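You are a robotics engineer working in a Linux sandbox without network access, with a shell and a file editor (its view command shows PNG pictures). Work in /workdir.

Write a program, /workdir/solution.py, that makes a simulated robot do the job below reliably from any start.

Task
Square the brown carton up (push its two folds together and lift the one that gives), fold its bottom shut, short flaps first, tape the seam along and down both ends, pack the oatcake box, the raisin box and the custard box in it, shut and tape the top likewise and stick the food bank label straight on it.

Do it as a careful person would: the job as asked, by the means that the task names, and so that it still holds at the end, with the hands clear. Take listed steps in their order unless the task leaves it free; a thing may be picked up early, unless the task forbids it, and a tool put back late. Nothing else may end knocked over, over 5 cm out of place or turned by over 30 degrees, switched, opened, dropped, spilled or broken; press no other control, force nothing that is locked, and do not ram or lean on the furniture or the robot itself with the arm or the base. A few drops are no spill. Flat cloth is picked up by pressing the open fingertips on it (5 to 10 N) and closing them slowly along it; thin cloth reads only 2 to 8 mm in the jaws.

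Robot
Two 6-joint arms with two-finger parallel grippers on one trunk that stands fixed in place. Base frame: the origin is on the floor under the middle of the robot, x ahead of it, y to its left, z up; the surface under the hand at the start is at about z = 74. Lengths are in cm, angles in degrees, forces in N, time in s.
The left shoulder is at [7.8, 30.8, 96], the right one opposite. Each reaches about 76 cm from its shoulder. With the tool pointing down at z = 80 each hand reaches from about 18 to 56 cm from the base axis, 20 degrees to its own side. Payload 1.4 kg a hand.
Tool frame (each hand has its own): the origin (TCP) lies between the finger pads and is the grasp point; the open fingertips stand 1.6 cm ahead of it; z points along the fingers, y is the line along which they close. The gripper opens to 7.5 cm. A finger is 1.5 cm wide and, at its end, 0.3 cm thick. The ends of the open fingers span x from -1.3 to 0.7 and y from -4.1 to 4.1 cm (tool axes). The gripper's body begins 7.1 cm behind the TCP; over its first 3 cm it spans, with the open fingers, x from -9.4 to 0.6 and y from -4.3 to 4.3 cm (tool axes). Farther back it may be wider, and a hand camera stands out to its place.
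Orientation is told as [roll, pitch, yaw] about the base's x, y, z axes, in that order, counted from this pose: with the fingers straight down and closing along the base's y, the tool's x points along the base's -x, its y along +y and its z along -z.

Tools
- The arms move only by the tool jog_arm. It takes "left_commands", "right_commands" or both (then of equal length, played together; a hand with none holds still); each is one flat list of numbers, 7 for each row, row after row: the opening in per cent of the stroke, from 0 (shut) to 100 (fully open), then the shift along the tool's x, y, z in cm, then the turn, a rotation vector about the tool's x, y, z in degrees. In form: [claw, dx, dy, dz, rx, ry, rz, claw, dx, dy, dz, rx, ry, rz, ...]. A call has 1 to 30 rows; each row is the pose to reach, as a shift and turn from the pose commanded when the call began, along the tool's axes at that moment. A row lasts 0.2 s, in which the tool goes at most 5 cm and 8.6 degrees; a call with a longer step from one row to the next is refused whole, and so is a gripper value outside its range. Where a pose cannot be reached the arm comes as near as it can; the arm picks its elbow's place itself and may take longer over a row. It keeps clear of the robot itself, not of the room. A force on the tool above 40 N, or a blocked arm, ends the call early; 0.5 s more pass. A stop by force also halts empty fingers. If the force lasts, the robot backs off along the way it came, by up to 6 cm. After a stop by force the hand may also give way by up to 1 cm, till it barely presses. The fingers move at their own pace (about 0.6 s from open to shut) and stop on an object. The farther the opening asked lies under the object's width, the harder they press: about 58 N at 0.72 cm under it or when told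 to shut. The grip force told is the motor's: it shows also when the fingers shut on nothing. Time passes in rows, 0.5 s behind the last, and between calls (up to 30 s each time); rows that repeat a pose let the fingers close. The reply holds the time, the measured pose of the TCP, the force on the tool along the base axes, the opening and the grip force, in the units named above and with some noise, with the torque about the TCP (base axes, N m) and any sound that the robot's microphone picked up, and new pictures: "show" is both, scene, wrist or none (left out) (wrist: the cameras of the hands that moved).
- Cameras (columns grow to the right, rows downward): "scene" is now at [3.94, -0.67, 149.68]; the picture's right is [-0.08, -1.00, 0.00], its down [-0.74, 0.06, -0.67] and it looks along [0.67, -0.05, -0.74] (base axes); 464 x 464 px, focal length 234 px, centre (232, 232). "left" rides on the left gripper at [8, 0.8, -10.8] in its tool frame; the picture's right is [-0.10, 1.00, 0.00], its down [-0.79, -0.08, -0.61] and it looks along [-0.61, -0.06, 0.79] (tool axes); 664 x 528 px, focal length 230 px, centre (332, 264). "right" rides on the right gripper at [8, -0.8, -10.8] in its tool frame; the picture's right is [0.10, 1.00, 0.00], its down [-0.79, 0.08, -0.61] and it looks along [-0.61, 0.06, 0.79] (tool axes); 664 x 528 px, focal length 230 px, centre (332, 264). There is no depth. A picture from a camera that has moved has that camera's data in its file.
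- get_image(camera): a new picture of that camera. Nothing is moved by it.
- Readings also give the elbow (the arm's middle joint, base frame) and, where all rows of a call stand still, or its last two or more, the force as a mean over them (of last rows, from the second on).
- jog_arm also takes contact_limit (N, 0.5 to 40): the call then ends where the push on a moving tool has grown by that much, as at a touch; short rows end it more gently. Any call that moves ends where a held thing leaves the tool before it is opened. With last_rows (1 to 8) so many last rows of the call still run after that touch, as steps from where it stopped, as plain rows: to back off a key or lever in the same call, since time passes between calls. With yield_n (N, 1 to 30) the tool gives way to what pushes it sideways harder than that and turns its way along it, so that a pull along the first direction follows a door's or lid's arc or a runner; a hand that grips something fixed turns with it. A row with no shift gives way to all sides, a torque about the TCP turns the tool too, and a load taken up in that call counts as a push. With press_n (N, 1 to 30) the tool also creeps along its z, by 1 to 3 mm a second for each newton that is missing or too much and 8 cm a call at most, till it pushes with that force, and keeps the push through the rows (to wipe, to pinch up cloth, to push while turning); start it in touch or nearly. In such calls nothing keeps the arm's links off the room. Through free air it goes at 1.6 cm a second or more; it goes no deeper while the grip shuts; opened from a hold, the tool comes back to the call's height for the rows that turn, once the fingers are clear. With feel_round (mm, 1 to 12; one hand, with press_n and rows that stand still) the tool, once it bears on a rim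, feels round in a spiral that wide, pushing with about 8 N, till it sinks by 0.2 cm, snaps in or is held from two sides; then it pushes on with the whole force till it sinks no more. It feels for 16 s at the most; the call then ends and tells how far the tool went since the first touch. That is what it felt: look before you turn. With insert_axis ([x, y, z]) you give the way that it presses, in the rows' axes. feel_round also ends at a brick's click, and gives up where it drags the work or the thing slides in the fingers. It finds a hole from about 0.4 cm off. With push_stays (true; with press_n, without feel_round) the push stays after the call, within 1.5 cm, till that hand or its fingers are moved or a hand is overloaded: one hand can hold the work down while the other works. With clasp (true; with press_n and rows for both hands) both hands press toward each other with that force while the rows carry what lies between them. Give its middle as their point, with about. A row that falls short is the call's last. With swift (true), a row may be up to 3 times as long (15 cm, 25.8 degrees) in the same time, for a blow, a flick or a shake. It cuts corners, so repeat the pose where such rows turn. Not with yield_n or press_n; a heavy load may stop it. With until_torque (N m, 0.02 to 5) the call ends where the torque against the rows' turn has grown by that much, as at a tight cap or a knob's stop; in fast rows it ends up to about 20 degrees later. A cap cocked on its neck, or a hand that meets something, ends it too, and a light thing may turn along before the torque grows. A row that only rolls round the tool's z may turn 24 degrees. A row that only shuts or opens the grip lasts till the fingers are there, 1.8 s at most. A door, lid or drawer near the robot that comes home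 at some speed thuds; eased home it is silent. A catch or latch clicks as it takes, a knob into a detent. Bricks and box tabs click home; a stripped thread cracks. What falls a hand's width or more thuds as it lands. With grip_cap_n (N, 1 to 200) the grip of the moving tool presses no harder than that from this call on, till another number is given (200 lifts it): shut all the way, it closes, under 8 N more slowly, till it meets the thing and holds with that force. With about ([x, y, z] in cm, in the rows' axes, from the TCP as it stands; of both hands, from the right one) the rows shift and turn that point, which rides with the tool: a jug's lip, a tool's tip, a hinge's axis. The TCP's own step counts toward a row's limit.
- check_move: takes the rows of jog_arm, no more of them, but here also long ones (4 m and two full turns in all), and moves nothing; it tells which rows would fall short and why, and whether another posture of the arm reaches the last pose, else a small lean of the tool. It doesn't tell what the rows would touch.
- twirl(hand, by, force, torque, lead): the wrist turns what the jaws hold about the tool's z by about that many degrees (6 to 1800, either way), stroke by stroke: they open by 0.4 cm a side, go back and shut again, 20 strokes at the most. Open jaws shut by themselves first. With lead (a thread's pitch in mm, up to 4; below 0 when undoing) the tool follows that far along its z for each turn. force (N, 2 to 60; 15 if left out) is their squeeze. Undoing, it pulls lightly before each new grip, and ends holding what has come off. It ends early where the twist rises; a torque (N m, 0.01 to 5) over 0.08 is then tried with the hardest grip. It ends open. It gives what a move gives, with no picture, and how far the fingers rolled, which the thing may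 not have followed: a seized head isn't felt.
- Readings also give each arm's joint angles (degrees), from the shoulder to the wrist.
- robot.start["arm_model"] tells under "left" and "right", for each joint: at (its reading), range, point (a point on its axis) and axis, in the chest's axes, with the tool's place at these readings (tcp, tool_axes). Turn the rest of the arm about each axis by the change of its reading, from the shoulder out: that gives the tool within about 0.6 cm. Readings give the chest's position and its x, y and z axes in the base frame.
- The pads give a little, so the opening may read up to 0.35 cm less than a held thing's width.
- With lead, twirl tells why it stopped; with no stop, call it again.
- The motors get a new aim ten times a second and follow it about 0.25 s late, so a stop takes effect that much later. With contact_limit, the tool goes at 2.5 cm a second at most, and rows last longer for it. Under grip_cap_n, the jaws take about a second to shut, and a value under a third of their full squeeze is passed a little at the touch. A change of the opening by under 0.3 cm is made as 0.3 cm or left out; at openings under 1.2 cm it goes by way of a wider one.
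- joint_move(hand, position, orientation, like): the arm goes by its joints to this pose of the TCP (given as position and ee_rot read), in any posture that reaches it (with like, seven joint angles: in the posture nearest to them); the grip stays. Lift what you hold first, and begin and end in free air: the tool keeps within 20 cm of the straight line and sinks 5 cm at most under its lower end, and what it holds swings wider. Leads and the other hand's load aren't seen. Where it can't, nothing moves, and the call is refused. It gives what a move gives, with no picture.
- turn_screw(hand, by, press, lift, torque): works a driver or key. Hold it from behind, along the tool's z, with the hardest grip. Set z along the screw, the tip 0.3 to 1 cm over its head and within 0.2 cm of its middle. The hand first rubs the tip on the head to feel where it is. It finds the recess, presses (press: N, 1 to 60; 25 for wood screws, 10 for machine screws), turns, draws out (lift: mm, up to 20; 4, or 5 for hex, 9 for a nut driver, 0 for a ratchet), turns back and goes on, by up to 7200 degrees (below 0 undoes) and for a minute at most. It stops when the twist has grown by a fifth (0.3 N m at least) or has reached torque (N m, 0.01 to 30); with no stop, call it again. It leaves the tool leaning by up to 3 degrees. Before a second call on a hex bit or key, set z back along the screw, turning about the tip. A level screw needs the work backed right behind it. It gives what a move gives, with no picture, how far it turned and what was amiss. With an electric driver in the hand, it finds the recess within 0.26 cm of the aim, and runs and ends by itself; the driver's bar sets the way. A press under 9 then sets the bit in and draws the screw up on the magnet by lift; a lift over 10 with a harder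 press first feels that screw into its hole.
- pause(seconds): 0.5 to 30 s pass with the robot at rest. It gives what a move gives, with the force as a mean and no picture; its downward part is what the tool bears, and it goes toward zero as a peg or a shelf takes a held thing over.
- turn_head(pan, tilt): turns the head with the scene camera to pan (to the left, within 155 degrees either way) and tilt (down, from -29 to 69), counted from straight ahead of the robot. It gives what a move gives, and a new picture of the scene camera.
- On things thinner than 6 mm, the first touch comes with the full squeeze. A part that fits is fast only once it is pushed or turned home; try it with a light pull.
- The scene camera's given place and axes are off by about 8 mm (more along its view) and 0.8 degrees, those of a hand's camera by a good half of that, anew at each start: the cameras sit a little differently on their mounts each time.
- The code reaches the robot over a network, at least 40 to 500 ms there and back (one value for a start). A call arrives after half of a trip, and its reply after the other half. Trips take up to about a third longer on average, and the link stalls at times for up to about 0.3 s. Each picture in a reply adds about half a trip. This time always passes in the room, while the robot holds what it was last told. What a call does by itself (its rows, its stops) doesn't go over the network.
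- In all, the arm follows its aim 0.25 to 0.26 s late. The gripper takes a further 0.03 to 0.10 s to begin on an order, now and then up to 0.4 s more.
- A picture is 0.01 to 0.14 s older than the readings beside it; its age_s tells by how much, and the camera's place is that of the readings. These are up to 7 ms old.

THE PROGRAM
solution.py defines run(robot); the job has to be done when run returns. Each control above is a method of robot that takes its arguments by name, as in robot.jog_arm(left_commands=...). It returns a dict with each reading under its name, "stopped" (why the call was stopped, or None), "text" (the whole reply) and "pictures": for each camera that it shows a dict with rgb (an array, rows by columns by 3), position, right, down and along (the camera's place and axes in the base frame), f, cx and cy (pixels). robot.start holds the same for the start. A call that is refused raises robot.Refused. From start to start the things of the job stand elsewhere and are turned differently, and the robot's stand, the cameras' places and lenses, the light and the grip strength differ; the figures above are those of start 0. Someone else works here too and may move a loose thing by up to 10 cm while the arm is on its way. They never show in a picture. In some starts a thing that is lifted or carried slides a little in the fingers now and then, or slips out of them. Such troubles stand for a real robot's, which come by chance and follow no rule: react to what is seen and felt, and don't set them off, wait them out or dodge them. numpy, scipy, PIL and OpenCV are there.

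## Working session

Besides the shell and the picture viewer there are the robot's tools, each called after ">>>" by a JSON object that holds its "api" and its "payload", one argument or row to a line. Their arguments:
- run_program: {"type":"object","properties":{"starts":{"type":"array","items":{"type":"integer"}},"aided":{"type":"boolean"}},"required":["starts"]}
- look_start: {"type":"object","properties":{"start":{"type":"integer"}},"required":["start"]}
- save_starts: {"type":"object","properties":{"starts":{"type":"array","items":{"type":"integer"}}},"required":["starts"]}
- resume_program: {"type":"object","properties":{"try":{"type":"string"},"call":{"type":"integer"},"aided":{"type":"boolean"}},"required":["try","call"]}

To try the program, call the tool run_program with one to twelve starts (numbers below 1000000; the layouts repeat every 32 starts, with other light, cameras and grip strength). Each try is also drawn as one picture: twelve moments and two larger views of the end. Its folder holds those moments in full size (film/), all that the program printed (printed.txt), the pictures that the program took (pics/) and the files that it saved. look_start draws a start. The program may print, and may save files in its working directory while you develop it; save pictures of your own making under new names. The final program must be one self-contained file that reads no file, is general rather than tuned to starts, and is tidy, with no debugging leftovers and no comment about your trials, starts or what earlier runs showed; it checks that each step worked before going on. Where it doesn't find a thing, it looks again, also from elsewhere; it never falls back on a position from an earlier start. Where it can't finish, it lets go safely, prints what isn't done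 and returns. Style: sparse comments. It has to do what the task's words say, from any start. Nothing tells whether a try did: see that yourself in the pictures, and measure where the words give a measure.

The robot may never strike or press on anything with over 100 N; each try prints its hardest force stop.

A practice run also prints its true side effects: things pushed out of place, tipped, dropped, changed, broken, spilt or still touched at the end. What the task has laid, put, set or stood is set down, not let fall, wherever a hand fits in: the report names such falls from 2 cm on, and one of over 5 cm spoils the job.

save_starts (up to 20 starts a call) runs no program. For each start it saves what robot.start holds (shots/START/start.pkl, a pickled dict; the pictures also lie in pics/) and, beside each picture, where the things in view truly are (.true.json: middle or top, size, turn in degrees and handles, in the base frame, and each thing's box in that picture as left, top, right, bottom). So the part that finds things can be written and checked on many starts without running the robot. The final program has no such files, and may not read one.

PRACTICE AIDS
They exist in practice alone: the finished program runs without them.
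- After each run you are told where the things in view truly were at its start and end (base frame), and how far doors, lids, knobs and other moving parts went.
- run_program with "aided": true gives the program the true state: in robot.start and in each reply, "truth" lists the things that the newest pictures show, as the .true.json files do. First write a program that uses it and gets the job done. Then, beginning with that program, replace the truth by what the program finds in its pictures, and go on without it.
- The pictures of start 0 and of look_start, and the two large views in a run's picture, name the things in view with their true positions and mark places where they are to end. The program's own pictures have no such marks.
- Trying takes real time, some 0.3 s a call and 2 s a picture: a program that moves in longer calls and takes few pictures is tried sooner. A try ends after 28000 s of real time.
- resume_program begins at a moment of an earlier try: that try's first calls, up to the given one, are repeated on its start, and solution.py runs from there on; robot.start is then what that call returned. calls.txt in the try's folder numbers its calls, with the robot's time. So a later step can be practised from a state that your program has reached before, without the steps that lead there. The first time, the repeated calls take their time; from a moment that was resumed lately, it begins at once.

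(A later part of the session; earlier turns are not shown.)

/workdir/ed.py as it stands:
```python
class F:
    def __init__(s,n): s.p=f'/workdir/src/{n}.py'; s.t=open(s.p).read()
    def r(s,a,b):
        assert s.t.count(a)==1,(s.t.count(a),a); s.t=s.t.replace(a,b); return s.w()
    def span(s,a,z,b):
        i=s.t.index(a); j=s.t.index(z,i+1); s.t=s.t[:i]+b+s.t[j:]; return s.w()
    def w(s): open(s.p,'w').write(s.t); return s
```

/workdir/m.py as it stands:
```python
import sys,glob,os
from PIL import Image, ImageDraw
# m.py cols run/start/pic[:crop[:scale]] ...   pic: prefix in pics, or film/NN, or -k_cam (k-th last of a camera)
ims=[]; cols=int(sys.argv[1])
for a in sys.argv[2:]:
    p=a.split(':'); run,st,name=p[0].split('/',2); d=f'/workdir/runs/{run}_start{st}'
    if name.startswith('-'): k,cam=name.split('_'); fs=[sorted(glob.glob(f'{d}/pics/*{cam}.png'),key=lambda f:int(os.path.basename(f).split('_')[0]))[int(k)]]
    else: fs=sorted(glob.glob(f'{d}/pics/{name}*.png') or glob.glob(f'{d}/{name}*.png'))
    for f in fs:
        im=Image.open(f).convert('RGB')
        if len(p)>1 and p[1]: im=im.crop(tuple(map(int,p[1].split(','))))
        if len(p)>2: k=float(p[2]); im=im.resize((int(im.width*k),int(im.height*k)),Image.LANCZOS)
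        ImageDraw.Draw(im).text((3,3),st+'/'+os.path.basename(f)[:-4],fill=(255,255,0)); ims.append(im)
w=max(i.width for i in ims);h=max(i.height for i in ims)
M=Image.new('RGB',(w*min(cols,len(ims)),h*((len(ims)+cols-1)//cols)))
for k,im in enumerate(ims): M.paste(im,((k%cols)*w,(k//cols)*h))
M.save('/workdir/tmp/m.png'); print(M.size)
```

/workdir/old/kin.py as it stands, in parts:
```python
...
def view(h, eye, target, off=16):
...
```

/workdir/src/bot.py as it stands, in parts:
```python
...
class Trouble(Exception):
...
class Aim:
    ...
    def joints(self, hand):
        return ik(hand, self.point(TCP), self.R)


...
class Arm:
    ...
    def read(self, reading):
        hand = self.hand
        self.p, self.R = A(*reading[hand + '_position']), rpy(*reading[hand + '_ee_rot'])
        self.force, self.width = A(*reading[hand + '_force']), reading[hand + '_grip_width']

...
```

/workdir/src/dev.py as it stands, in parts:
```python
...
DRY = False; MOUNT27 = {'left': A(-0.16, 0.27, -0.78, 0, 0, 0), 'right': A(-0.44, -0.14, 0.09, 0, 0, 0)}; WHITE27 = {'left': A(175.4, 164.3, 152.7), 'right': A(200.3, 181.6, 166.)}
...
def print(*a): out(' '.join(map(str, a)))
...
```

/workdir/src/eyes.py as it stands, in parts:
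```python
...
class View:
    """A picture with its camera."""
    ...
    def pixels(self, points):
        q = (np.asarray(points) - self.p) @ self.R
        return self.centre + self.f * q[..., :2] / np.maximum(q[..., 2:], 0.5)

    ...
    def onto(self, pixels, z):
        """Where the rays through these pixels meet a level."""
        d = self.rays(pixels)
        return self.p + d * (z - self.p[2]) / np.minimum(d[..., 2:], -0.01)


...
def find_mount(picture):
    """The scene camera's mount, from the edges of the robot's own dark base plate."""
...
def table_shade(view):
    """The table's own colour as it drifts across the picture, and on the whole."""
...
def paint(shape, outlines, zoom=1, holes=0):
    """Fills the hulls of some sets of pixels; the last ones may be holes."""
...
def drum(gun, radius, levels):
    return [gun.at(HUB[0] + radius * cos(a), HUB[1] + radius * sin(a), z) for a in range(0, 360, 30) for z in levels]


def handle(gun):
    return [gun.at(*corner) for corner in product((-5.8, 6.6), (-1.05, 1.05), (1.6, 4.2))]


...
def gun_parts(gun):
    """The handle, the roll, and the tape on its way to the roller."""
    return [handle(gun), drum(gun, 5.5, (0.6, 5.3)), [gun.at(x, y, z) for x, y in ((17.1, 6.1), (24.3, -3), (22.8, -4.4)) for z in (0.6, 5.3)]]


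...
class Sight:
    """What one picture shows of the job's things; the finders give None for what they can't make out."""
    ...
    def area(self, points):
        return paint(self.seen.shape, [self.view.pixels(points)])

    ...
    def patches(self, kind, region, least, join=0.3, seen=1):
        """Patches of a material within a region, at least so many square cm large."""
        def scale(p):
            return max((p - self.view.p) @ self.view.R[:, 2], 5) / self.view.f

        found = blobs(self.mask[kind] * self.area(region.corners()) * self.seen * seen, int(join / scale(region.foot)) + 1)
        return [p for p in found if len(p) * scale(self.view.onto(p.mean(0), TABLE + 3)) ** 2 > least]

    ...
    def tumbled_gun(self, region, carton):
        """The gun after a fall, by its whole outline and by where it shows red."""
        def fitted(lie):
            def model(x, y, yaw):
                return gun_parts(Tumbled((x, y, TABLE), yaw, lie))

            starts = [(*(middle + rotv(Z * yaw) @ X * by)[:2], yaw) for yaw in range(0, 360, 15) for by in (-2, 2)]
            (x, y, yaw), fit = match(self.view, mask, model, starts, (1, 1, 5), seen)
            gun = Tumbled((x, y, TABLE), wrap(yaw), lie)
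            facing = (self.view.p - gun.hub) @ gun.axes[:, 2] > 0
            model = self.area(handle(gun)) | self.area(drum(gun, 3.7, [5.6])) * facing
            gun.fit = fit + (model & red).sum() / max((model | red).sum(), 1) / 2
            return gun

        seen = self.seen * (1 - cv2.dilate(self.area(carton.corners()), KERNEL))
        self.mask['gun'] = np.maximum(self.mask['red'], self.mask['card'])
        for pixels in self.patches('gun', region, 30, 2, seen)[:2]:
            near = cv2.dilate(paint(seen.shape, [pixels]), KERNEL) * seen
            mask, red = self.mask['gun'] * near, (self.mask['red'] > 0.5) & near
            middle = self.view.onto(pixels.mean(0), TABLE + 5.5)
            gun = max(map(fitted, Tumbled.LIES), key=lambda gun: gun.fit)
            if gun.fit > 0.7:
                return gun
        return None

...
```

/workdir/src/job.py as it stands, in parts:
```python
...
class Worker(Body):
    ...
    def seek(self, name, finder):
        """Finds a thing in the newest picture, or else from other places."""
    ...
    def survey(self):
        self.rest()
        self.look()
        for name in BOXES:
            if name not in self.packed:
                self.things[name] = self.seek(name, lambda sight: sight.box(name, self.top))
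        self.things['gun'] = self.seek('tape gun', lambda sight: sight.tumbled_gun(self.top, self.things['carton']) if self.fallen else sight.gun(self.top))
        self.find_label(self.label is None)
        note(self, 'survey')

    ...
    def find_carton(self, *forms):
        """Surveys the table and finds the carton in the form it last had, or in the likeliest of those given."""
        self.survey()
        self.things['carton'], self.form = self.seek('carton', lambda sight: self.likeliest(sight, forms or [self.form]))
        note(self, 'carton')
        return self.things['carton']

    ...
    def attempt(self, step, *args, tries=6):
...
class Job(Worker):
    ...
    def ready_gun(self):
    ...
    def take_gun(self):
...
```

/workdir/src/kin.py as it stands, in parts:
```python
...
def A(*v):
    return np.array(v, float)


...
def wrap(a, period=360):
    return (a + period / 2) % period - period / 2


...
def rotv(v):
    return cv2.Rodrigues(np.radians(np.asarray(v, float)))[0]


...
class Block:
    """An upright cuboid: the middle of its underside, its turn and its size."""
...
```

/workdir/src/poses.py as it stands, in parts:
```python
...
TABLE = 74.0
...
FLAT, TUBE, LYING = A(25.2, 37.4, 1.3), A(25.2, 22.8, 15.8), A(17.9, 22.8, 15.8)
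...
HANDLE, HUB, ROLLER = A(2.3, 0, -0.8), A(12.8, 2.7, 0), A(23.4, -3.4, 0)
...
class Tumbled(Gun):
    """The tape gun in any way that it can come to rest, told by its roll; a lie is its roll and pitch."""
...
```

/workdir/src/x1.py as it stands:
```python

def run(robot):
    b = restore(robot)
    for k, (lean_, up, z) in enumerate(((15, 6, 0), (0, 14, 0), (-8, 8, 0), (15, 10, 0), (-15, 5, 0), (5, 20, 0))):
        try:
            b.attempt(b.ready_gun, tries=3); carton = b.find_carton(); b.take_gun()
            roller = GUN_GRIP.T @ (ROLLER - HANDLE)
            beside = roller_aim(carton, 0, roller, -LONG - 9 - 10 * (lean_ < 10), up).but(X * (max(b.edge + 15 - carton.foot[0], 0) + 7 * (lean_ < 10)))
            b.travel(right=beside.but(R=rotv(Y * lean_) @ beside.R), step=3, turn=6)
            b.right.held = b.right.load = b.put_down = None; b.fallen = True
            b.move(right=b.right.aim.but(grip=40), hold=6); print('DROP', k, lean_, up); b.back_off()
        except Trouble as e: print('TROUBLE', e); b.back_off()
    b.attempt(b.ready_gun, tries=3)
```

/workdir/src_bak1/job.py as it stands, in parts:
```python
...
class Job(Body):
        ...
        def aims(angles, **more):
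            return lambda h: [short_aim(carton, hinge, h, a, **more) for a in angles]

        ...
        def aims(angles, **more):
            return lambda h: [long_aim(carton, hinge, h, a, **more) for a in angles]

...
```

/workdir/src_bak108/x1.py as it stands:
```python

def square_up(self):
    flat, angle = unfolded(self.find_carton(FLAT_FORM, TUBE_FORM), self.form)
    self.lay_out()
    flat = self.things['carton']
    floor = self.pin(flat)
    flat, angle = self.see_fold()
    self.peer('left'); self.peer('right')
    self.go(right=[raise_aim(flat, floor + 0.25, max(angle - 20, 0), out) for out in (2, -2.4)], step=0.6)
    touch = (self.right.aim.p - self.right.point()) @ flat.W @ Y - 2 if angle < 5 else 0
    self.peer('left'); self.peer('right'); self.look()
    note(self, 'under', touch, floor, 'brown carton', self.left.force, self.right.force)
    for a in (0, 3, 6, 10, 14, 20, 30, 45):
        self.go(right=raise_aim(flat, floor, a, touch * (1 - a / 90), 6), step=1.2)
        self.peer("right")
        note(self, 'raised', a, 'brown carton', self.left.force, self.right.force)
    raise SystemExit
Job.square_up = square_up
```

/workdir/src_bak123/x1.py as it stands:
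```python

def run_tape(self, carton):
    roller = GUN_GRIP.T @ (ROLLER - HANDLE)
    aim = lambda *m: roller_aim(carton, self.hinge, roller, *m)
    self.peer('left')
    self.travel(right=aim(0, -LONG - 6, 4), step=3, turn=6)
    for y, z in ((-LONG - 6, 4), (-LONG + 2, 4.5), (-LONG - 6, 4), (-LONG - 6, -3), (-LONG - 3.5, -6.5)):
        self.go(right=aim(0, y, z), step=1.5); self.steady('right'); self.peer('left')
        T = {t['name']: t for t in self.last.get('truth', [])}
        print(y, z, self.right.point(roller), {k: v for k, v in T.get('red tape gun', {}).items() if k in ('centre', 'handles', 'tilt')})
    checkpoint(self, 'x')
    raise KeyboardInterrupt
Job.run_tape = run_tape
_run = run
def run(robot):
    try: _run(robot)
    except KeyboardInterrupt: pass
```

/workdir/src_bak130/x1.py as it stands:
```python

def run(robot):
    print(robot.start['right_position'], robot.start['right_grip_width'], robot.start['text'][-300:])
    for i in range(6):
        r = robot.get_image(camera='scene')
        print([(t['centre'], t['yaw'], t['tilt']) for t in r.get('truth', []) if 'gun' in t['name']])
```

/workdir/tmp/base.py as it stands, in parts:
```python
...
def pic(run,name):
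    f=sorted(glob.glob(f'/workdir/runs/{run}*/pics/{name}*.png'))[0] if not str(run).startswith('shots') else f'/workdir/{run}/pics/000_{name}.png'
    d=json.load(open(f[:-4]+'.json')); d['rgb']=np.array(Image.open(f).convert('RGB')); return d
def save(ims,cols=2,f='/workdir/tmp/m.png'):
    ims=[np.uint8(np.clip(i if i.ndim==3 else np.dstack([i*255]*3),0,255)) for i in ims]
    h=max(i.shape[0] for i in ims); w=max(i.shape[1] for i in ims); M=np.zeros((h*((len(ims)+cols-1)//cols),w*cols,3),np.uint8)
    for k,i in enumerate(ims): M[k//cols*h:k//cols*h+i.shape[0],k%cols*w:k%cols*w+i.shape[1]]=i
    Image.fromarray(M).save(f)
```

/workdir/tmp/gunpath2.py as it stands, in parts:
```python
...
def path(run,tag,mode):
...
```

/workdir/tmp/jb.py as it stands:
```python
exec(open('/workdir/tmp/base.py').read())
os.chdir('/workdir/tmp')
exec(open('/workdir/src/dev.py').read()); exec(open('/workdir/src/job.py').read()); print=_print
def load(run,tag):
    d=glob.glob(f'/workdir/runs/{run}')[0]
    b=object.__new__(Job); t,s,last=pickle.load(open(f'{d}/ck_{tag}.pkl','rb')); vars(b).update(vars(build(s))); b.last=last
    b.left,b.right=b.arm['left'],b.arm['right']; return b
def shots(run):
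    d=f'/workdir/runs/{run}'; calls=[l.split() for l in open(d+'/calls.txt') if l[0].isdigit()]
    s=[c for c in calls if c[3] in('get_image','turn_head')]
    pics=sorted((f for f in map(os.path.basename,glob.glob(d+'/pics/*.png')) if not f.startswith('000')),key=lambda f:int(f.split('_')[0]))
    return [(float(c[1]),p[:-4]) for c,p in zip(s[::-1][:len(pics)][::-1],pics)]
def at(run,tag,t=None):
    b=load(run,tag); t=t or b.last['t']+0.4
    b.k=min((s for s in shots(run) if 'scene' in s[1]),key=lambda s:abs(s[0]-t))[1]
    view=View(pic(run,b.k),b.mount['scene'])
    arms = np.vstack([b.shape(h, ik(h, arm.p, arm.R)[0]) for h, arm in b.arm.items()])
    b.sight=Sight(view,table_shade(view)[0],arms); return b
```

>>> {"api": "resume_program", "payload": {
  "try": "127_start11",
  "call": 543,
  "aided": true
}}

```text
start 11: the program crashed; ended at 1519 s after 284 calls; force stops 3, the hardest at 47 N; side effects: wj carton is still touched; picture: runs/134_start11/film.png
truly, at the start (base frame, cm): brown carton middle [45.6, -14.8, 74.2], turned -91.0 degrees; oatcake box middle [36.1, 19.6, 76.0], turned -100.0 degrees; brown carton inside top [41.1, -14.7, 81.8], turned -91.0 degrees; raisin box middle [49.0, 6.6, 75.8], turned 25.0 degrees; custard box middle [47.8, 21.0, 76.1], turned -47.0 degrees; food bank label middle [70.5, 0.0, 81.5], turned -110.0 degrees; brown carton left bottom flap middle [37.1, -11.1, 74.8], turned to 0.0 degrees (shut 90.0, open 0.0); brown carton front bottom flap middle [36.7, -14.6, 74.2], turned to 0.0 degrees (shut 90.0, open 0.0); brown carton left wall middle [45.6, -11.3, 74.8], turned to 2.0 degrees (shut 90.0, open 0.0); brown carton back bottom flap middle [36.4, -29.6, 75.1], turned to 0.0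 degrees (shut 90.0, open 0.0); brown carton back wall middle [45.3, -29.8, 75.1], turned to 178.0 degrees (shut 90.0, open 0.0); brown carton left top flap middle [54.1, -11.4, 74.8], turned to 0.0 degrees (shut 90.0, open 0.0); brown carton front top flap middle [54.4, -14.9, 74.2], turned to 0.0 degrees (shut 90.0, open 0.0); brown carton back top flap middle [54.2, -29.9, 75.1], turned to 0.0 degrees (shut 90.0, open 0.0)
truly, at the end (base frame, cm): brown carton middle [18.0, 6.6, 75.6], turned 90.0 degrees; food bank label middle [70.5, 0.0, 81.5], turned -110.0 degrees; brown carton back top flap middle [26.9, 7.2, 84.6], turned to 90.3 degrees (shut 90.0, open 0.0); brown carton right top flap middle [23.7, 14.3, 82.6], turned to 94.6 degrees (shut 90.0, open 0.0); brown carton back wall middle [32.3, 7.2, 81.3], turned to 92.4 degrees (shut 90.0, open 0.0); brown carton right wall middle [25.2, 18.1, 78.5], turned to 87.6 degrees (shut 90.0, open 0.0); brown carton front top flap middle [19.7, 6.6, 81.8], turned to 90.0 degrees (shut 90.0, open 0.0); brown carton left top flap middle [23.3, -0.5, 82.8], turned to 90.0 degrees (shut 90.0, open 0.0)
truly, parts that move: brown carton left bottom flap turns from 90 (shut) to 0 (open) degrees: 0 at the start, 0 to 0 on the way, 0 at the end; brown carton front bottom flap turns from 90 (shut) to 0 (open) degrees: 0 at the start, 0 to 0 on the way, 0 at the end; brown carton left wall turns from 90 (shut) to 0 (open) degrees: 2 at the start, 2 to 87.7 on the way, 87.6 at the end; brown carton back bottom flap turns from 90 (shut) to 0 (open) degrees: 0 at the start, 0 to 0 on the way, 0 at the end; brown carton back wall turns from 90 (shut) to 0 (open) degrees: 178 at the start, 92.3 to 178 on the way, 92.4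 at the end; brown carton left top flap turns from 90 (shut) to 0 (open) degrees: 0 at the start, 0 to 90 on the way, 90 at the end; brown carton front top flap turns from 90 (shut) to 0 (open) degrees: 0 at the start, 0 to 90.3 on the way, 90 at the end; brown carton back top flap turns from 90 (shut) to 0 (open) degrees: 0 at the start, 0 to 90.3 on the way, 90.3 at the end
hould be
[fetch t1116] (90, 7) [71. 48.7 74. ] -1.85 0.70 red[43.0, -53.6, 76.7] y132 t176 [47. -56. 74.] 50 -147.94 
  ! t1129 stopped in row 1 (right hand): the force on the tool passed its limit at 41 N (the readings are from after the stop); the commanded pose is now the measured one
ready_gun: missed the tape gun
ready_gun: the tape gun is not to be seen as it should be
[fetch t1205] (90, 7) [71.2 48.9 74. ] -1.85 0.70 red[43.0, -53.6, 76.7] y132 t176 [47. -56. 74.] 50 -148.63 rtf=95
  ! t1219 stopped in row 1 (right hand): the force on the tool passed its limit at 47 N (the readings are from after the stop); the commanded pose is now the measured one
ready_gun: missed the tape gun
TROUBLE missed the tape gun
ready_gun: the tape gun is not to be seen as it should be
ready_gun: the tape gun is not to be seen as it should be
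ready_gun: the tape gun is not to be seen as it should be
TROUBLE the tape gun is not to be seen as it should be
ready_gun: the tape gun is not to be seen as it should be
ready_gun: the tape gun is not to be seen as it should be
ready_gun: the tape gun is not to be seen as it should be
TROUBLE the tape gun is not to be seen as it should be
ready_gun: the tape gun is not to be seen as it should be
[fetch t1459] (90, 7) [71. 48.9 74. ] -1.55 0.70 red[43.0, -53.6, 76.7] y132 t176 [47. -56. 74.] 50 -148.04 rtf=95
  ! t1473 stopped in row 1 (right hand): the force on the tool passed its limit at 44 N (the readings are from after the stop); the commanded pose is now the measured one
ready_gun: missed the tape gun
[fetch t1504] (90, 7) [28.8 12.6 74. ] 85.95 0.74 red[43.0, -53.6, 76.7] y132 t176 [50. -56. 74.] 65 3.68 rtf=95
ready_gun: missed the tape gun
Traceback (most recent call last):
  File "solution.py", line 2146, in run
    b.attempt(b.ready_gun, tries=3)
    ~~~~~~~~~^^^^^^^^^^^^^^^^^^^^^^
  File "solution.py", line 1300, in attempt
    return step(*args)
  File "solution.py", line 1917, in ready_gun
    self.fetch_gun(gun)
    ~~~~~~~~~~~~~~^^^^^
  File "solution.py", line 1904, in fetch_gun
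    self.grip_gun(gun, 5.4 if roll == 90 else 2.5)
    ~~~~~~~~~~~~~^^^^^^^^^^^^^^^^^^^^^^^^^^^^^^^^^
  File "solution.py", line 1866, in grip_gun
    raise Trouble('missed the tape gun')
<run_path>.Trouble: missed the tape gun
```

```bash
cd /workdir && grep -E "DROP|fetch|gun t|thud|ready|survey" runs/134_start11/full.txt | head -22 | cut -c1-160; cat tmp/ckpic.py; python3 tmp/ckpic.py 1 150,60,464,300:3 134/11@1040
```

```text
[survey t906] fee[71.8 -0.5]-20 gun[40.4 -57.8]26 
[survey t906] fee[71.7 -0.5]-19 gun[40.3 -57.8]26 
[gun t919] 2.18 Re[0.1 -0.2 0.2] 
DROP 0 15 6
[survey t934] fee[71.7 -0.5]-19 gun[52.7 -21.1]10 
[fetch t934] (90, 158) [52.7 -21.1 74. ] 9.70 1.03 red tape gun [47. -56. 74.] 80 3.74 
[gun t945] 5.41 Re[0.1 -0. -0.1] rtf=95
[survey t964] fee[71.7 -0.5]-19 gun[42.7 -54.6]-119 
[fetch t964] (0, 0) [42.7 -54.6 74. ] -119.40 1.33 red[43.9, -51.0, 76.9] y-118 t0 [47. -52. 74.] 40 3.81 
[gun t976] 2.18 Re[-0.  0. -0.1] 
[survey t995] fee[71.7 -0.4]-20 gun[39. -62.2]43 
[survey t995] fee[71.8 -0.5]-20 gun[39. -62.2]43 
[gun t1004] 2.18 Re[0.2 -0.2 0.5] 
  ! t1014 heard: thud
DROP 1 0 14
ready_gun: the tape gun is not to be seen as it should be
ready_gun: the tape gun is not to be seen as it should be
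ready_gun: the tape gun is not to be seen as it should be
[survey t1116] fee[71.6 -0.4]-20 gun[71. 48.7]-2 
[fetch t1116] (90, 7) [71. 48.7 74. ] -1.85 0.70 red[43.0, -53.6, 76.7] y132 t176 [47. -56. 74.] 50 -147.94 
[gun t1143] 0.00 Re[-26. -43.4 -0.4] lw=88 rtf=95
ready_gun: missed the tape gun
exec(open('/workdir/tmp/jb.py').read())
import sys,subprocess
# ckpic.py cols crop run/start@tag...
args=[]
for a in sys.argv[3:]:
    rs,tag=a.split('@'); run,st=rs.split('/'); r=f'{run}_start{st}'
    t=float(tag) if tag[0].isdigit() else load(r,tag).last['t']+0.4
    k=min((s for s in shots(r) if 'scene' in s[1] and s[0]>=t-1),key=lambda s:abs(s[0]-t))[1]
    args.append(f'{rs}/{k}:{sys.argv[2]}')
subprocess.run(['python3','/workdir/m.py',sys.argv[1],*args])
(942, 720)
```

View /workdir/tmp/m.png

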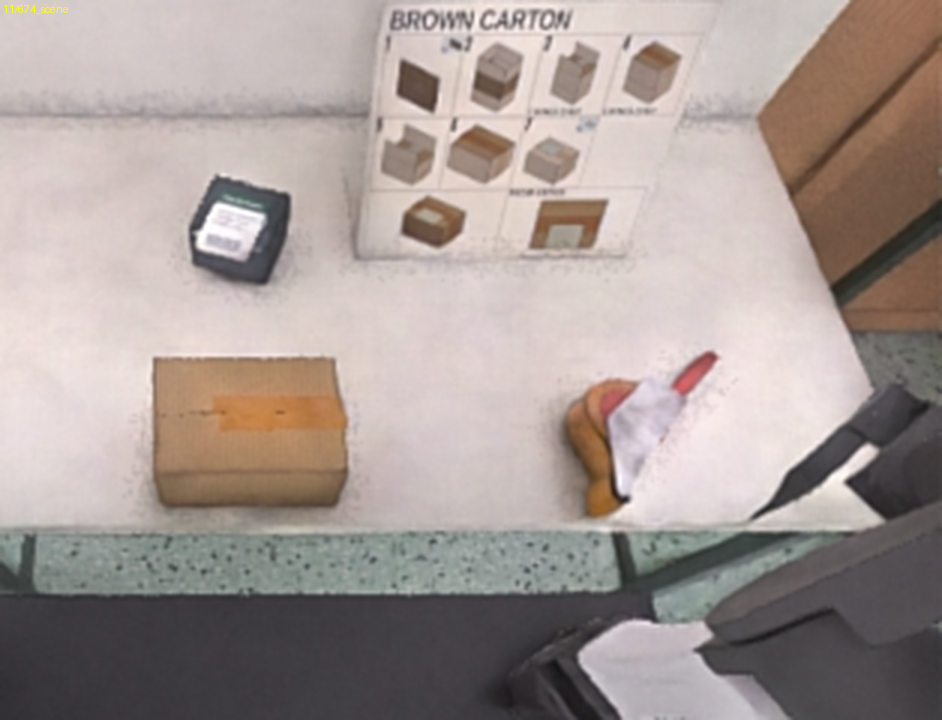

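```bash
cd /workdir && cat tmp/t1.py; cat > tmp/t2.py <<'EOF'
exec(open('/workdir/tmp/jb.py').read())
b=load('127_start11','tape3'); v=View(pic('134_start11','674_scene'),b.mount['scene'])
P=lambda pts,z: v.onto(A(*pts)/3+(150,60)-0.5,TABLE+z)
end=P([(714,356)],3.5)[0]; W=rotv(Z*132)@rotv(X*180); o=end+W@X*5.6
print((P([(648,378),(672,385),(688,403),(627,497),(616,492),(607,420)],5.7)-o)@W)
print((P([(600,400),(620,387),(605,510),(567,420),(600,380)],5.2)-o)@W)
EOF
python3 tmp/t2.py
```

```text
exec(open('/workdir/tmp/jb.py').read()); DRY=True
import time
def S(run,t):
    k=min((s for s in shots(run) if 'scene' in s[1]),key=lambda s:abs(s[0]-t))[1]; P=pic(run,k); v=View(P,find_mount(P)); return Sight(v,table_shade(v)[0])
for run,t,c,h in (('129_start11',44,(45,-18),1),('129_start15',48,(49,-9),1),('129_start18',30,(39,-19),1),('119_start22',1091,(39,-1),18),('119_start17',442,(39,-1),22),('096_start0',1066,(39,-1),11),('119_start17',1205,(39,-1),11),('108_start21',981,(42,-1),11),('101_start18',510,(37,-1),18)):
    s=S(run,t); t0=time.time(); g=s.tumbled_gun(Block((50,-45,TABLE),0,(60,66,5)),Block((*c,TABLE),0,FLAT if h==1 else (16,23,h)))
    print(run,g and (g.foot[:2],round(g.yaw),g.lie),s.dbg,round(time.time()-t0,1))
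for run,t in (('127_start3',266),('127_start3',304),('127_start3',366),*((f'127_start{s}',load(f'127_start{s}','upend').last['t']) for s in (4,6,7,10,11,14,15,16,18,29))):
    s=S(run,t); t0=time.time(); c=s.card(Block((45,0,TABLE),0,(50,50,5)),None,LIMP_FORM)
    print(run,c.foot[:2],round(c.yaw,1),round(c.angle,1),round(c.fit,3),re.search(r'== upend.*?\[unmoved.*?\n',open(f'/workdir/runs/{run}/full.txt').read(),re.S)[0][-14:-1],round(time.time()-t0,1))
[[ 6.5  4.1 -2.2]
 [ 5.   1.4 -2.2]
 [ 5.8 -1.6 -2.2]
 [22.7 -4.  -2.2]
 [23.2 -2.7 -2.2]
 [15.7  4.  -2.2]]
[[13.5  6.4 -1.7]
 [ 9.9  5.8 -1.7]
 [25.7 -3.3 -1.7]
 [19.1  7.4 -1.7]
 [11.   8.2 -1.7]]
```

```bash
cd /workdir && cat > tmp/e4.py <<'EOF'
import sys; sys.path.insert(0,'/workdir')
from ed import F
e=F('eyes')
e.span("def gun_parts(gun):","def feeder_parts",'''def gun_parts(gun, eye):
    """The handle, the roll, the tape on its way to the roller, and what the pale side plate hides of them."""
    plate = (5.3, -1.6), (5, 1.4), (6.5, 4.1), (15.7, 4), (23, -2.7), (22.7, -4)
    return [handle(gun), drum(gun, 5.5, (0.6, 5.3)), [gun.at(x, y, z) for x, y in ((17.1, 6.1), (24.3, -3), (22.8, -4.4)) for z in (0.6, 5.3)],
            [gun.at(x, y, 0.2) for x, y in (plate[:1] if gun.faces(eye) else plate)]]


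''')
e.r("return gun_parts(Tumbled((x, y, TABLE), yaw, lie))","return gun_parts(Tumbled((x, y, TABLE), yaw, lie), self.view.p)")
e.r("""model, starts, (1, 1, 5), seen)
            gun = Tumbled((x, y, TABLE), wrap(yaw), lie)
            facing = (self.view.p - gun.hub) @ gun.axes[:, 2] > 0
            model = self.area(handle(gun)) | self.area(drum(gun, 3.7, [5.6])) * facing
            gun.fit = fit + (model & red).sum() / max((model | red).sum(), 1) / 2
""","""model, starts, (1, 1, 5), seen, 1)
            gun = Tumbled((x, y, TABLE), wrap(yaw), lie)
            due = self.area(handle(gun)) | self.area(drum(gun, 3.7, [5.6])) * gun.faces(self.view.p)
            gun.fit = fit + (due & red).sum() / max((due | red).sum(), 1) / 2
""")
e.r("if gun.fit > 0.7:","if gun.fit > 0.8:")
F('poses').r("""        return self.hub + self.axes @ (A(x, y, z - 2.9) - HUB)
""","""        return self.hub + self.axes @ (A(x, y, z - 2.9) - HUB)

    def faces(self, eye):
        return (eye - self.hub) @ self.axes[:, 2] > 0
""")
F('bot').r("""        for h, aim in aims.items():
            self.arm[h].grip = max""","""        if any(aim.joints(h)[1] < -6 for h, aim in aims.items()):
            raise Trouble('a place is out of reach')
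        for h, aim in aims.items():
            self.arm[h].grip = max""")
EOF
python3 tmp/e4.py; cat > tmp/t1.py <<'EOF'
exec(open('/workdir/tmp/jb.py').read()); DRY=True
import time
def S(run,t):
    k=t if isinstance(t,str) else min((s for s in shots(run) if 'scene' in s[1]),key=lambda s:abs(s[0]-t))[1]; P=pic(run,k); v=View(P,find_mount(P)); return Sight(v,table_shade(v)[0])
_max=max
def max(*a,**k):
    if isinstance(a[0],map): a=(list(a[0]),); print('   ',[(g.lie,round(float(g.fit),2)) for g in a[0]])
    return _max(*a,**k)
ims=[]
for run,t,c,h in (('134_start11','674_scene',(38,-2),11),('134_start11',934,(38,-2),11),('134_start11',964,(38,-2),11),('129_start11',44,(45,-18),1),('129_start15',48,(49,-9),1),('129_start18',30,(39,-19),1),('119_start22',1091,(39,-1),18),('108_start21',981,(42,-1),11)):
    s=S(run,t); t0=time.time(); g=s.tumbled_gun(Block((50,-45,TABLE),0,(60,66,5)),Block((*c,TABLE),0,FLAT if h==1 else (16,23,h)))
    print(run,g and (g.foot[:2],round(g.yaw),g.lie),round(time.time()-t0,1))
    im=cv2.resize(s.view.rgb,None,fx=3,fy=3)
    if g:
        for part in gun_parts(g,s.view.p): cv2.polylines(im,[cv2.convexHull(np.int32((s.view.pixels(part)+.5)*3))],True,(0,0,255))
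    ims.append(im[330:780,690:1300])
save(ims[:6],2)
EOF
python3 tmp/t1.py
```

```text
    [((0, 0), 0.44), ((180, 0), 0.75), ((90, 7), 0.46), ((90, -129), 0.56), ((90, 158), 0.59)]
    [((0, 0), 0.29), ((180, 0), 0.37), ((90, 7), 0.24), ((90, -129), 0.28), ((90, 158), 0.38)]
134_start11 None 1.4
    [((0, 0), 0.64), ((180, 0), 0.34), ((90, 7), 0.66), ((90, -129), 0.45), ((90, 158), 1.14)]
134_start11 (array([ 52.2, -20.8]), 10, (90, 158)) 0.7
    [((0, 0), 1.33), ((180, 0), 0.57), ((90, 7), 1.03), ((90, -129), 0.5), ((90, 158), 0.58)]
134_start11 (array([ 42.7, -54.6]), -119, (0, 0)) 0.7
    [((0, 0), 0.42), ((180, 0), 0.5), ((90, 7), 0.56), ((90, -129), 0.45), ((90, 158), 0.46)]
    [((0, 0), 0.22), ((180, 0), 0.18), ((90, 7), 0.25), ((90, -129), 0.29), ((90, 158), 0.29)]
129_start11 None 1.5
    [((0, 0), 0.59), ((180, 0), 0.61), ((90, 7), 0.55), ((90, -129), 0.58), ((90, 158), 0.59)]
129_start15 None 0.8
    [((0, 0), 0.78), ((180, 0), 0.54), ((90, 7), 0.95), ((90, -129), 0.92), ((90, 158), 1.05)]
129_start18 (array([ 48.2, -28.6]), -65, (90, 158)) 0.8
    [((0, 0), 1.26), ((180, 0), 0.4), ((90, 7), 0.55), ((90, -129), 0.92), ((90, 158), 0.77)]
119_start22 (array([ 35.5, -25.6]), 80, (0, 0)) 0.6
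    [((0, 0), 1.29), ((180, 0), 0.47), ((90, 7), 0.63), ((90, -129), 0.96), ((90, 158), 0.79)]
108_start21 (array([ 59. , -40.6]), 99, (0, 0)) 0.7
```

View /workdir/tmp/m.png

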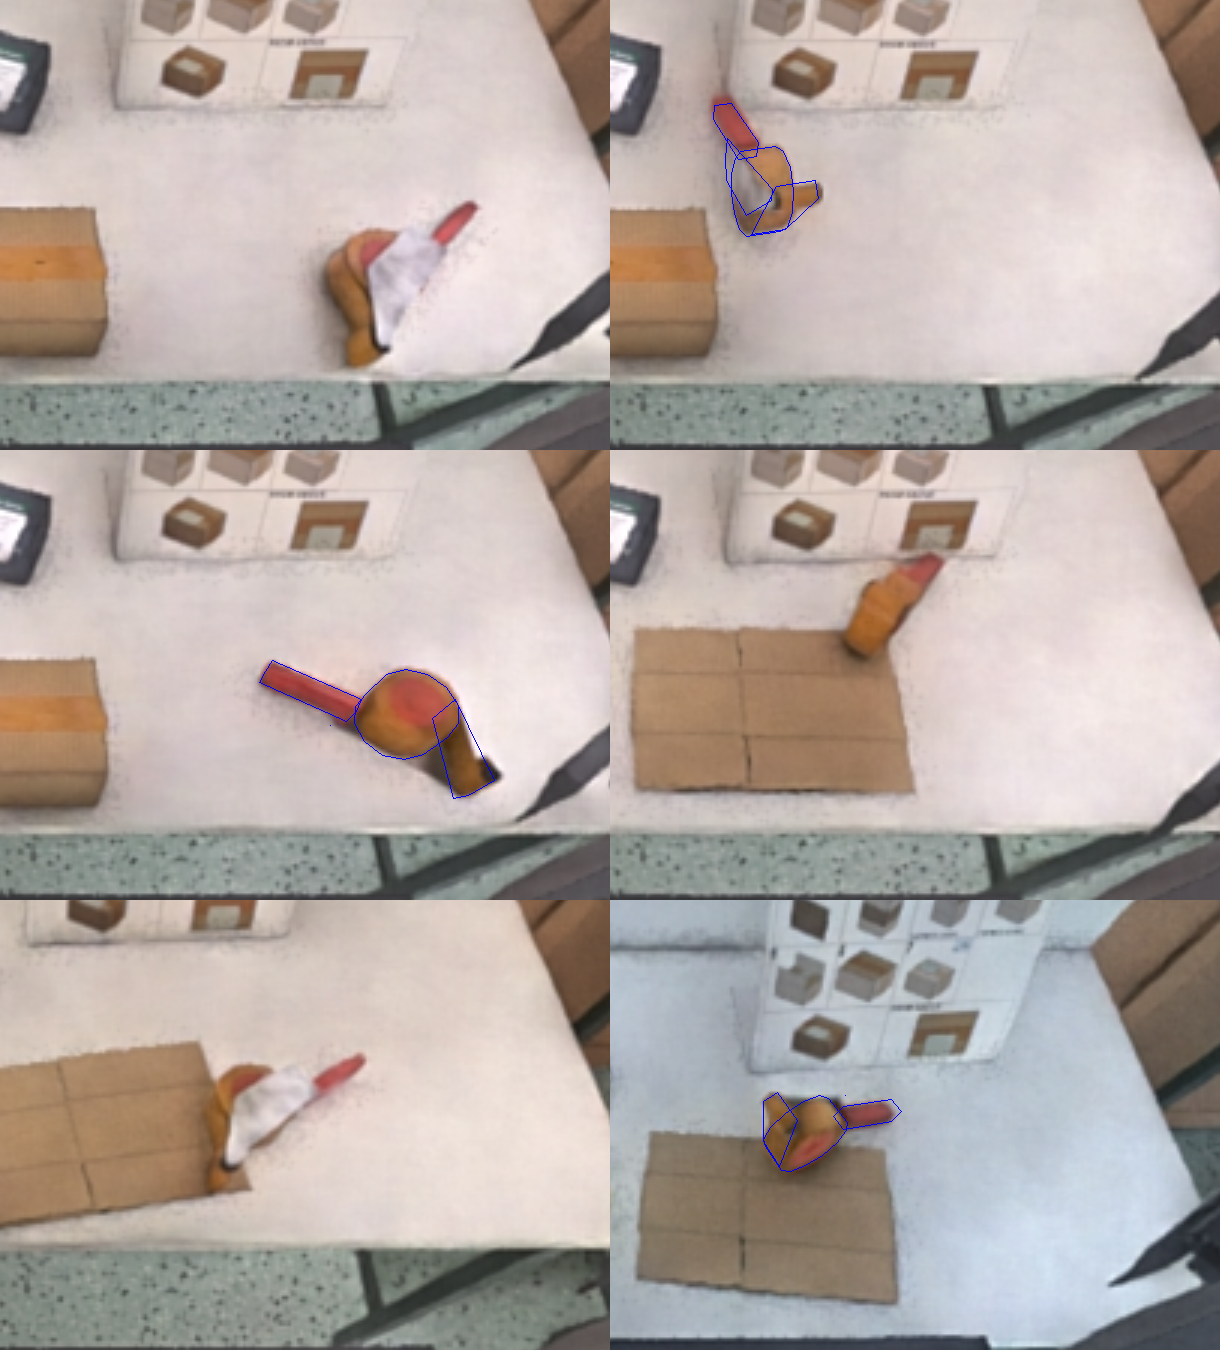

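```bash
cd /workdir && cat > tmp/e5.py <<'EOF'
import sys; sys.path.insert(0,'/workdir')
from ed import F
e=F('eyes')
e.r("self.patches('gun', region, 30, 2, seen)[:2]","self.patches('gun', region, 30, 9, seen)[:2]")
e.r("""            due = self.area(handle(gun)) | self.area(drum(gun, 3.7, [5.6])) * gun.faces(self.view.p)
""","""            parts = handle(gun), drum(gun, 3.7, [5.6 if gun.faces(self.view.p) else 0.6]), model(x, y, yaw)[-1]
            due = paint(seen.shape, [self.view.pixels(part) for part in parts], holes=1)
""")
j=F('job')
j.r("""        self.things['gun'] = self.seek('tape gun', lambda sight: sight.tumbled_gun(self.top, self.things['carton']) if""","""        right_half = Block((self.edge + 23, -35, TABLE), 0, (46, 80, 5))
        self.things['gun'] = self.seek('tape gun', lambda sight: sight.tumbled_gun(right_half, self.things['carton']) if""")
EOF
python3 tmp/e5.py; sed -i 's/Block((50,-45,TABLE),0,(60,66,5))/Block((51,-35,TABLE),0,(46,80,5))/' tmp/t1.py; python3 tmp/t1.py;  sed -i "s/except Trouble as e: print('TROUBLE', e); b.back_off()/except Trouble as e: print('TROUBLE', e); return/" src/x1.py; python3 mk.py 127_start11@tape3 loud=fetch x1
```

```text
    [((0, 0), 0.45), ((180, 0), 1.16), ((90, 7), 0.44), ((90, -129), 0.46), ((90, 158), 0.44)]
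134_start11 (array([ 41.1, -50.3]), 132, (180, 0)) 0.7
    [((0, 0), 0.58), ((180, 0), 0.29), ((90, 7), 0.6), ((90, -129), 0.38), ((90, 158), 0.99)]
134_start11 (array([ 52.2, -20.8]), 10, (90, 158)) 0.7
    [((0, 0), 1.33), ((180, 0), 0.63), ((90, 7), 1.03), ((90, -129), 0.5), ((90, 158), 0.58)]
134_start11 (array([ 42.7, -54.6]), -119, (0, 0)) 0.7
    [((0, 0), 0.49), ((180, 0), 0.49), ((90, 7), 0.4), ((90, -129), 0.44), ((90, 158), 0.38)]
129_start11 None 0.6
    [((0, 0), 0.43), ((180, 0), 0.79), ((90, 7), 0.37), ((90, -129), 0.42), ((90, 158), 0.4)]
129_start15 None 0.9
    [((0, 0), 0.36), ((180, 0), 0.27), ((90, 7), 0.3), ((90, -129), 0.21), ((90, 158), 0.54)]
129_start18 None 1.0
    [((0, 0), 1.26), ((180, 0), 0.44), ((90, 7), 0.55), ((90, -129), 0.92), ((90, 158), 0.77)]
119_start22 (array([ 35.5, -25.6]), 80, (0, 0)) 0.6
    [((0, 0), 1.25), ((180, 0), 0.5), ((90, 7), 0.61), ((90, -129), 0.92), ((90, 158), 0.76)]
108_start21 (array([ 59. , -40.6]), 99, (0, 0)) 0.7
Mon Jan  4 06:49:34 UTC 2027
resume 127_start11 call ['543', '906.5', 's', 'jog_arm'] 906.5
undefined: set()
```

>>> {"api": "resume_program", "payload": {
  "try": "127_start11",
  "call": 543,
  "aided": true
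}}

```text
start 11: the program ran to its end; ended at 1071 s after 95 calls; force stops 0; side effects: none; picture: runs/135_start11/film.png
truly, at the start (base frame, cm): brown carton middle [45.6, -14.8, 74.2], turned -91.0 degrees; oatcake box middle [36.1, 19.6, 76.0], turned -100.0 degrees; brown carton inside top [41.1, -14.7, 81.8], turned -91.0 degrees; raisin box middle [49.0, 6.6, 75.8], turned 25.0 degrees; custard box middle [47.8, 21.0, 76.1], turned -47.0 degrees; food bank label middle [70.5, 0.0, 81.5], turned -110.0 degrees; brown carton left bottom flap middle [37.1, -11.1, 74.8], turned to 0.0 degrees (shut 90.0, open 0.0); brown carton front bottom flap middle [36.7, -14.6, 74.2], turned to 0.0 degrees (shut 90.0, open 0.0); brown carton left wall middle [45.6, -11.3, 74.8], turned to 2.0 degrees (shut 90.0, open 0.0); brown carton back bottom flap middle [36.4, -29.6, 75.1], turned to 0.0 degrees (shut 90.0, open 0.0); brown carton back wall middle [45.3, -29.8, 75.1], turned to 178.0 degrees (shut 90.0, open 0.0); brown carton left top flap middle [54.1, -11.4, 74.8], turned to 0.0 degrees (shut 90.0, open 0.0); brown carton front top flap middle [54.4, -14.9, 74.2], turned to 0.0 degrees (shut 90.0, open 0.0); brown carton back top flap middle [54.2, -29.9, 75.1], turned to 0.0 degrees (shut 90.0, open 0.0)
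truly, at the end (base frame, cm): brown carton middle [30.8, -2.0, 79.2], turned 90.0 degrees; food bank label middle [70.5, 0.0, 81.5], turned -110.0 degrees; red tape gun middle [45.2, -60.4, 76.9], turned 44.0 degrees
truly, parts that move: brown carton left bottom flap turns from 90 (shut) to 0 (open) degrees: 0 at the start, 0 to 0 on the way, 0 at the end; brown carton front bottom flap turns from 90 (shut) to 0 (open) degrees: 0 at the start, 0 to 0 on the way, 0 at the end; brown carton left wall turns from 90 (shut) to 0 (open) degrees: 2 at the start, 2 to 87.7 on the way, 87.7 at the end; brown carton back bottom flap turns from 90 (shut) to 0 (open) degrees: 0 at the start, 0 to 0 on the way, 0 at the end; brown carton back wall turns from 90 (shut) to 0 (open) degrees: 178 at the start, 178 to 178 on the way, 178 at the end; brown carton left top flap turns from 90 (shut) to 0 (open) degrees: 0 at the start, 0 to 0 on the way, 0 at the end; brown carton front top flap turns from 90 (shut) to 0 (open) degrees: 0 at the start, 0 to 90.3 on the way, 90.3 at the end; brown carton back top flap turns from 90 (shut) to 0 (open) degrees: 0 at the start, 0 to 89.8 on the way, 89.8 at the end
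DROP 0 15 6
[fetch t932] (90, 158) [50.1 -18.7 74. ] -0.00 1.06 red tape gun [47. -56. 74.] 80 3.74 
  ! t944 stopped in row 4 (right hand): the held thing left the tool; the commanded pose is now the measured one
ready_gun: an arm was stopped
[fetch t949] (90, 158) [50.1 -19.9 74. ] 5.00 1.04 red tape gun [47. -56. 74.] 80 3.74 
  ! t970 right hand out of reach, approached as far as the arm can: row 1 (row 1: the arm can't take that pose from this posture; short by 0.0 cm and 3.0 degrees)
[fetch t978] (0, 0) [42.3 -53.2 74. ] -121.90 1.33 red[43.8, -49.7, 76.9] y-121 t0 [47. -52. 74.] 40 3.81 
  ! t1028 heard: thud
DROP 1 0 14
[fetch t1032] (0, 0) [47.4 -48.  74. ] 110.60 1.28 red[49.4, -51.0, 76.9] y110 t0 [47. -56. 74.] 40 3.83 
  ! t1071 stopped in row 5 (right hand): the held thing left the tool; the commanded pose is now the measured one
TROUBLE an arm was stopped
```

```bash
cd /workdir && python3 - <<'EOF'
from ed import F
x=F('x1')
x.r("((15, 6, 0), (0, 14, 0), (-8, 8, 0), (15, 10, 0), (-15, 5, 0), (5, 20, 0))","((-20, 4, 0), (-8, 8, 0), (15, 10, 0), (-15, 5, 0), (5, 16, 0))")
x.r("b.attempt(b.ready_gun, tries=3); carton = b.find_carton(); b.take_gun()","b.attempt(lambda: (b.ready_gun(), b.find_carton(), b.take_gun()), tries=4); carton = b.things['carton']")
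x.r("7 * (lean_ < 10)","11 * (lean_ < 10)")
EOF
python3 mk.py 127_start11@tape3 loud=fetch x1
```

```text
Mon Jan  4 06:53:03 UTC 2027
resume 127_start11 call ['543', '906.5', 's', 'jog_arm'] 906.5
undefined: set()
```

>>> {"api": "resume_program", "payload": {
  "try": "127_start11",
  "call": 543,
  "aided": true
}}

```text
start 11: the program ran to its end; ended at 1102 s after 110 calls; force stops 0; side effects: none; picture: runs/136_start11/film.png
truly, at the start (base frame, cm): brown carton middle [45.6, -14.8, 74.2], turned -91.0 degrees; oatcake box middle [36.1, 19.6, 76.0], turned -100.0 degrees; brown carton inside top [41.1, -14.7, 81.8], turned -91.0 degrees; raisin box middle [49.0, 6.6, 75.8], turned 25.0 degrees; custard box middle [47.8, 21.0, 76.1], turned -47.0 degrees; food bank label middle [70.5, 0.0, 81.5], turned -110.0 degrees; brown carton left bottom flap middle [37.1, -11.1, 74.8], turned to 0.0 degrees (shut 90.0, open 0.0); brown carton front bottom flap middle [36.7, -14.6, 74.2], turned to 0.0 degrees (shut 90.0, open 0.0); brown carton left wall middle [45.6, -11.3, 74.8], turned to 2.0 degrees (shut 90.0, open 0.0); brown carton back bottom flap middle [36.4, -29.6, 75.1], turned to 0.0 degrees (shut 90.0, open 0.0); brown carton back wall middle [45.3, -29.8, 75.1], turned to 178.0 degrees (shut 90.0, open 0.0); brown carton left top flap middle [54.1, -11.4, 74.8], turned to 0.0 degrees (shut 90.0, open 0.0); brown carton front top flap middle [54.4, -14.9, 74.2], turned to 0.0 degrees (shut 90.0, open 0.0); brown carton back top flap middle [54.2, -29.9, 75.1], turned to 0.0 degrees (shut 90.0, open 0.0)
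truly, at the end (base frame, cm): brown carton middle [30.8, -2.0, 79.2], turned 90.0 degrees; food bank label middle [70.5, 0.0, 81.5], turned -110.0 degrees; red tape gun middle [44.4, -51.0, 76.9], turned -116.0 degrees; carton leaflet middle [80.9, -39.3, 87.3], turned -88.0 degrees
truly, parts that move: brown carton left bottom flap turns from 90 (shut) to 0 (open) degrees: 0 at the start, 0 to 0 on the way, 0 at the end; brown carton front bottom flap turns from 90 (shut) to 0 (open) degrees: 0 at the start, 0 to 0 on the way, 0 at the end; brown carton left wall turns from 90 (shut) to 0 (open) degrees: 2 at the start, 2 to 87.7 on the way, 87.7 at the end; brown carton back bottom flap turns from 90 (shut) to 0 (open) degrees: 0 at the start, 0 to 0 on the way, 0 at the end; brown carton back wall turns from 90 (shut) to 0 (open) degrees: 178 at the start, 178 to 178 on the way, 178 at the end; brown carton left top flap turns from 90 (shut) to 0 (open) degrees: 0 at the start, 0 to 0 on the way, 0 at the end; brown carton front top flap turns from 90 (shut) to 0 (open) degrees: 0 at the start, 0 to 90.3 on the way, 90.3 at the end; brown carton back top flap turns from 90 (shut) to 0 (open) degrees: 0 at the start, 0 to 89.8 on the way, 89.8 at the end
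DROP 0 -20 4
[fetch t935] (90, 158) [43.6 -35.3 74. ] -173.15 1.15 red[39.9, -35.6, 78.7] y9 t90 [47. -56. 74.] 80 3.74 
  ! t956 right hand out of reach, approached as far as the arm can: row 1 (row 1: the arm can't take that pose from this posture; short by 0.0 cm and 3.0 degrees)
[fetch t963] (0, 0) [44.1 -54.7 74. ] -123.75 1.30 red[45.6, -51.4, 76.9] y-121 t0 [47. -52. 74.] 40 3.81 
DROP 1 -8 8
[fetch t1018] (90, 158) [45.6 -32.7 74. ] -144.05 1.19 red[42.6, -34.8, 78.9] y36 t90 [47. -56. 74.] 80 3.74 
[fetch t1049] (90, 7) [41.4 -52.6 74. ] -122.20 1.04 red[44.4, -51.0, 76.9] y-116 t0 [47. -56. 74.] 65 3.74 
<lambda>: missed the tape gun
[fetch t1062] (90, 7) [41.5 -52.6 74. ] -122.50 1.04 red[44.4, -51.0, 76.9] y-116 t0 [47. -56. 74.] 65 3.74 
<lambda>: missed the tape gun
[fetch t1076] (90, 7) [41.5 -52.6 74. ] -122.20 1.04 red[44.4, -51.0, 76.9] y-116 t0 [47. -56. 74.] 65 3.74 
<lambda>: missed the tape gun
[fetch t1091] (90, 7) [41.5 -52.6 74. ] -122.20 1.04 red[44.4, -51.0, 76.9] y-116 t0 [47. -56. 74.] 65 3.74 
<lambda>: missed the tape gun
TROUBLE missed the tape gun
```

```bash
cd /workdir && python3 - <<'EOF'
import re
t=open('tmp/t1.py').read()
t=re.sub(r"\('129_start11'.*?\('119_start22'","('136_start11',1049,(38,-2),11),('136_start11',935,(38,-2),11),('136_start11',1018,(38,-2),11),('119_start22'",t)
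open('tmp/t1.py','w').write(t)
EOF
python3 tmp/t1.py | sed -n 7,12p; python3 -c "
from PIL import Image
Image.open('/workdir/tmp/m.png').crop((610,450,1220,900)).save('/workdir/tmp/m.png')"
```

```text
    [((0, 0), 0.73), ((180, 0), 0.64), ((90, 7), 1.04), ((90, -129), 0.51), ((90, 158), 0.6)]
136_start11 (array([ 41.5, -52.6]), -122, (90, 7)) 0.7
    [((0, 0), 0.81), ((180, 0), 0.37), ((90, 7), 0.5), ((90, -129), 0.42), ((90, 158), 1.14)]
136_start11 (array([ 43.7, -35.3]), -173, (90, 158)) 0.7
    [((0, 0), 0.86), ((180, 0), 0.4), ((90, 7), 0.69), ((90, -129), 0.43), ((90, 158), 1.19)]
136_start11 (array([ 45.6, -32.7]), -144, (90, 158)) 0.6
```

View /workdir/tmp/m.png

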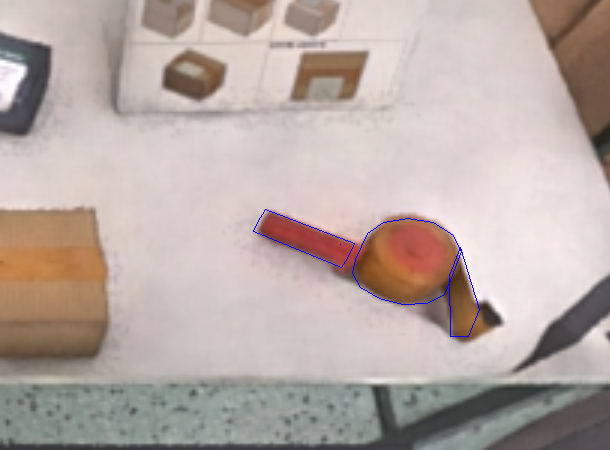

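```bash
cd /workdir && python3 - <<'EOF'
from ed import F
e=F('eyes')
e.r("""            starts = [(*(middle + rotv(Z * yaw) @ X * by)[:2], yaw) for yaw in range(0, 360, 15) for by in (-2, 2)]
""","""            x, y, _ = self.view.onto(pixels.mean(0), Tumbled(Z * TABLE, 0, lie).hub[2])
            starts = list(product(x + A(-2.5, 0, 2.5), y + A(-2.5, 0, 2.5), range(0, 360, 12)))
""")
e.r("            middle = self.view.onto(pixels.mean(0), TABLE + 5.5)\n","")
x=F('x1')
x.r("((-20, 4, 0), (-8, 8, 0), (15, 10, 0), (-15, 5, 0), (5, 16, 0))","((-30, 3, 0), (0, 18, 0), (15, 10, 0), (-35, 5, 0), (5, 16, 0))")
EOF
python3 tmp/t1.py | grep -v start; python3 mk.py 127_start11@tape3 loud=fetch x1
```

```text
    [((0, 0), 0.45), ((180, 0), 1.16), ((90, 7), 0.44), ((90, -129), 0.47), ((90, 158), 0.4)]
    [((0, 0), 0.58), ((180, 0), 0.45), ((90, 7), 0.61), ((90, -129), 0.38), ((90, 158), 0.99)]
    [((0, 0), 1.33), ((180, 0), 0.63), ((90, 7), 1.04), ((90, -129), 0.51), ((90, 158), 0.59)]
    [((0, 0), 1.32), ((180, 0), 0.62), ((90, 7), 1.04), ((90, -129), 0.52), ((90, 158), 0.6)]
    [((0, 0), 0.78), ((180, 0), 0.36), ((90, 7), 0.51), ((90, -129), 0.43), ((90, 158), 1.15)]
    [((0, 0), 0.85), ((180, 0), 0.4), ((90, 7), 0.69), ((90, -129), 0.43), ((90, 158), 1.18)]
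    [((0, 0), 1.26), ((180, 0), 0.44), ((90, 7), 0.56), ((90, -129), 0.91), ((90, 158), 0.77)]
    [((0, 0), 1.25), ((180, 0), 0.5), ((90, 7), 0.61), ((90, -129), 0.92), ((90, 158), 0.76)]
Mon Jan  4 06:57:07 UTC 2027
resume 127_start11 call ['543', '906.5', 's', 'jog_arm'] 906.5
undefined: set()
```

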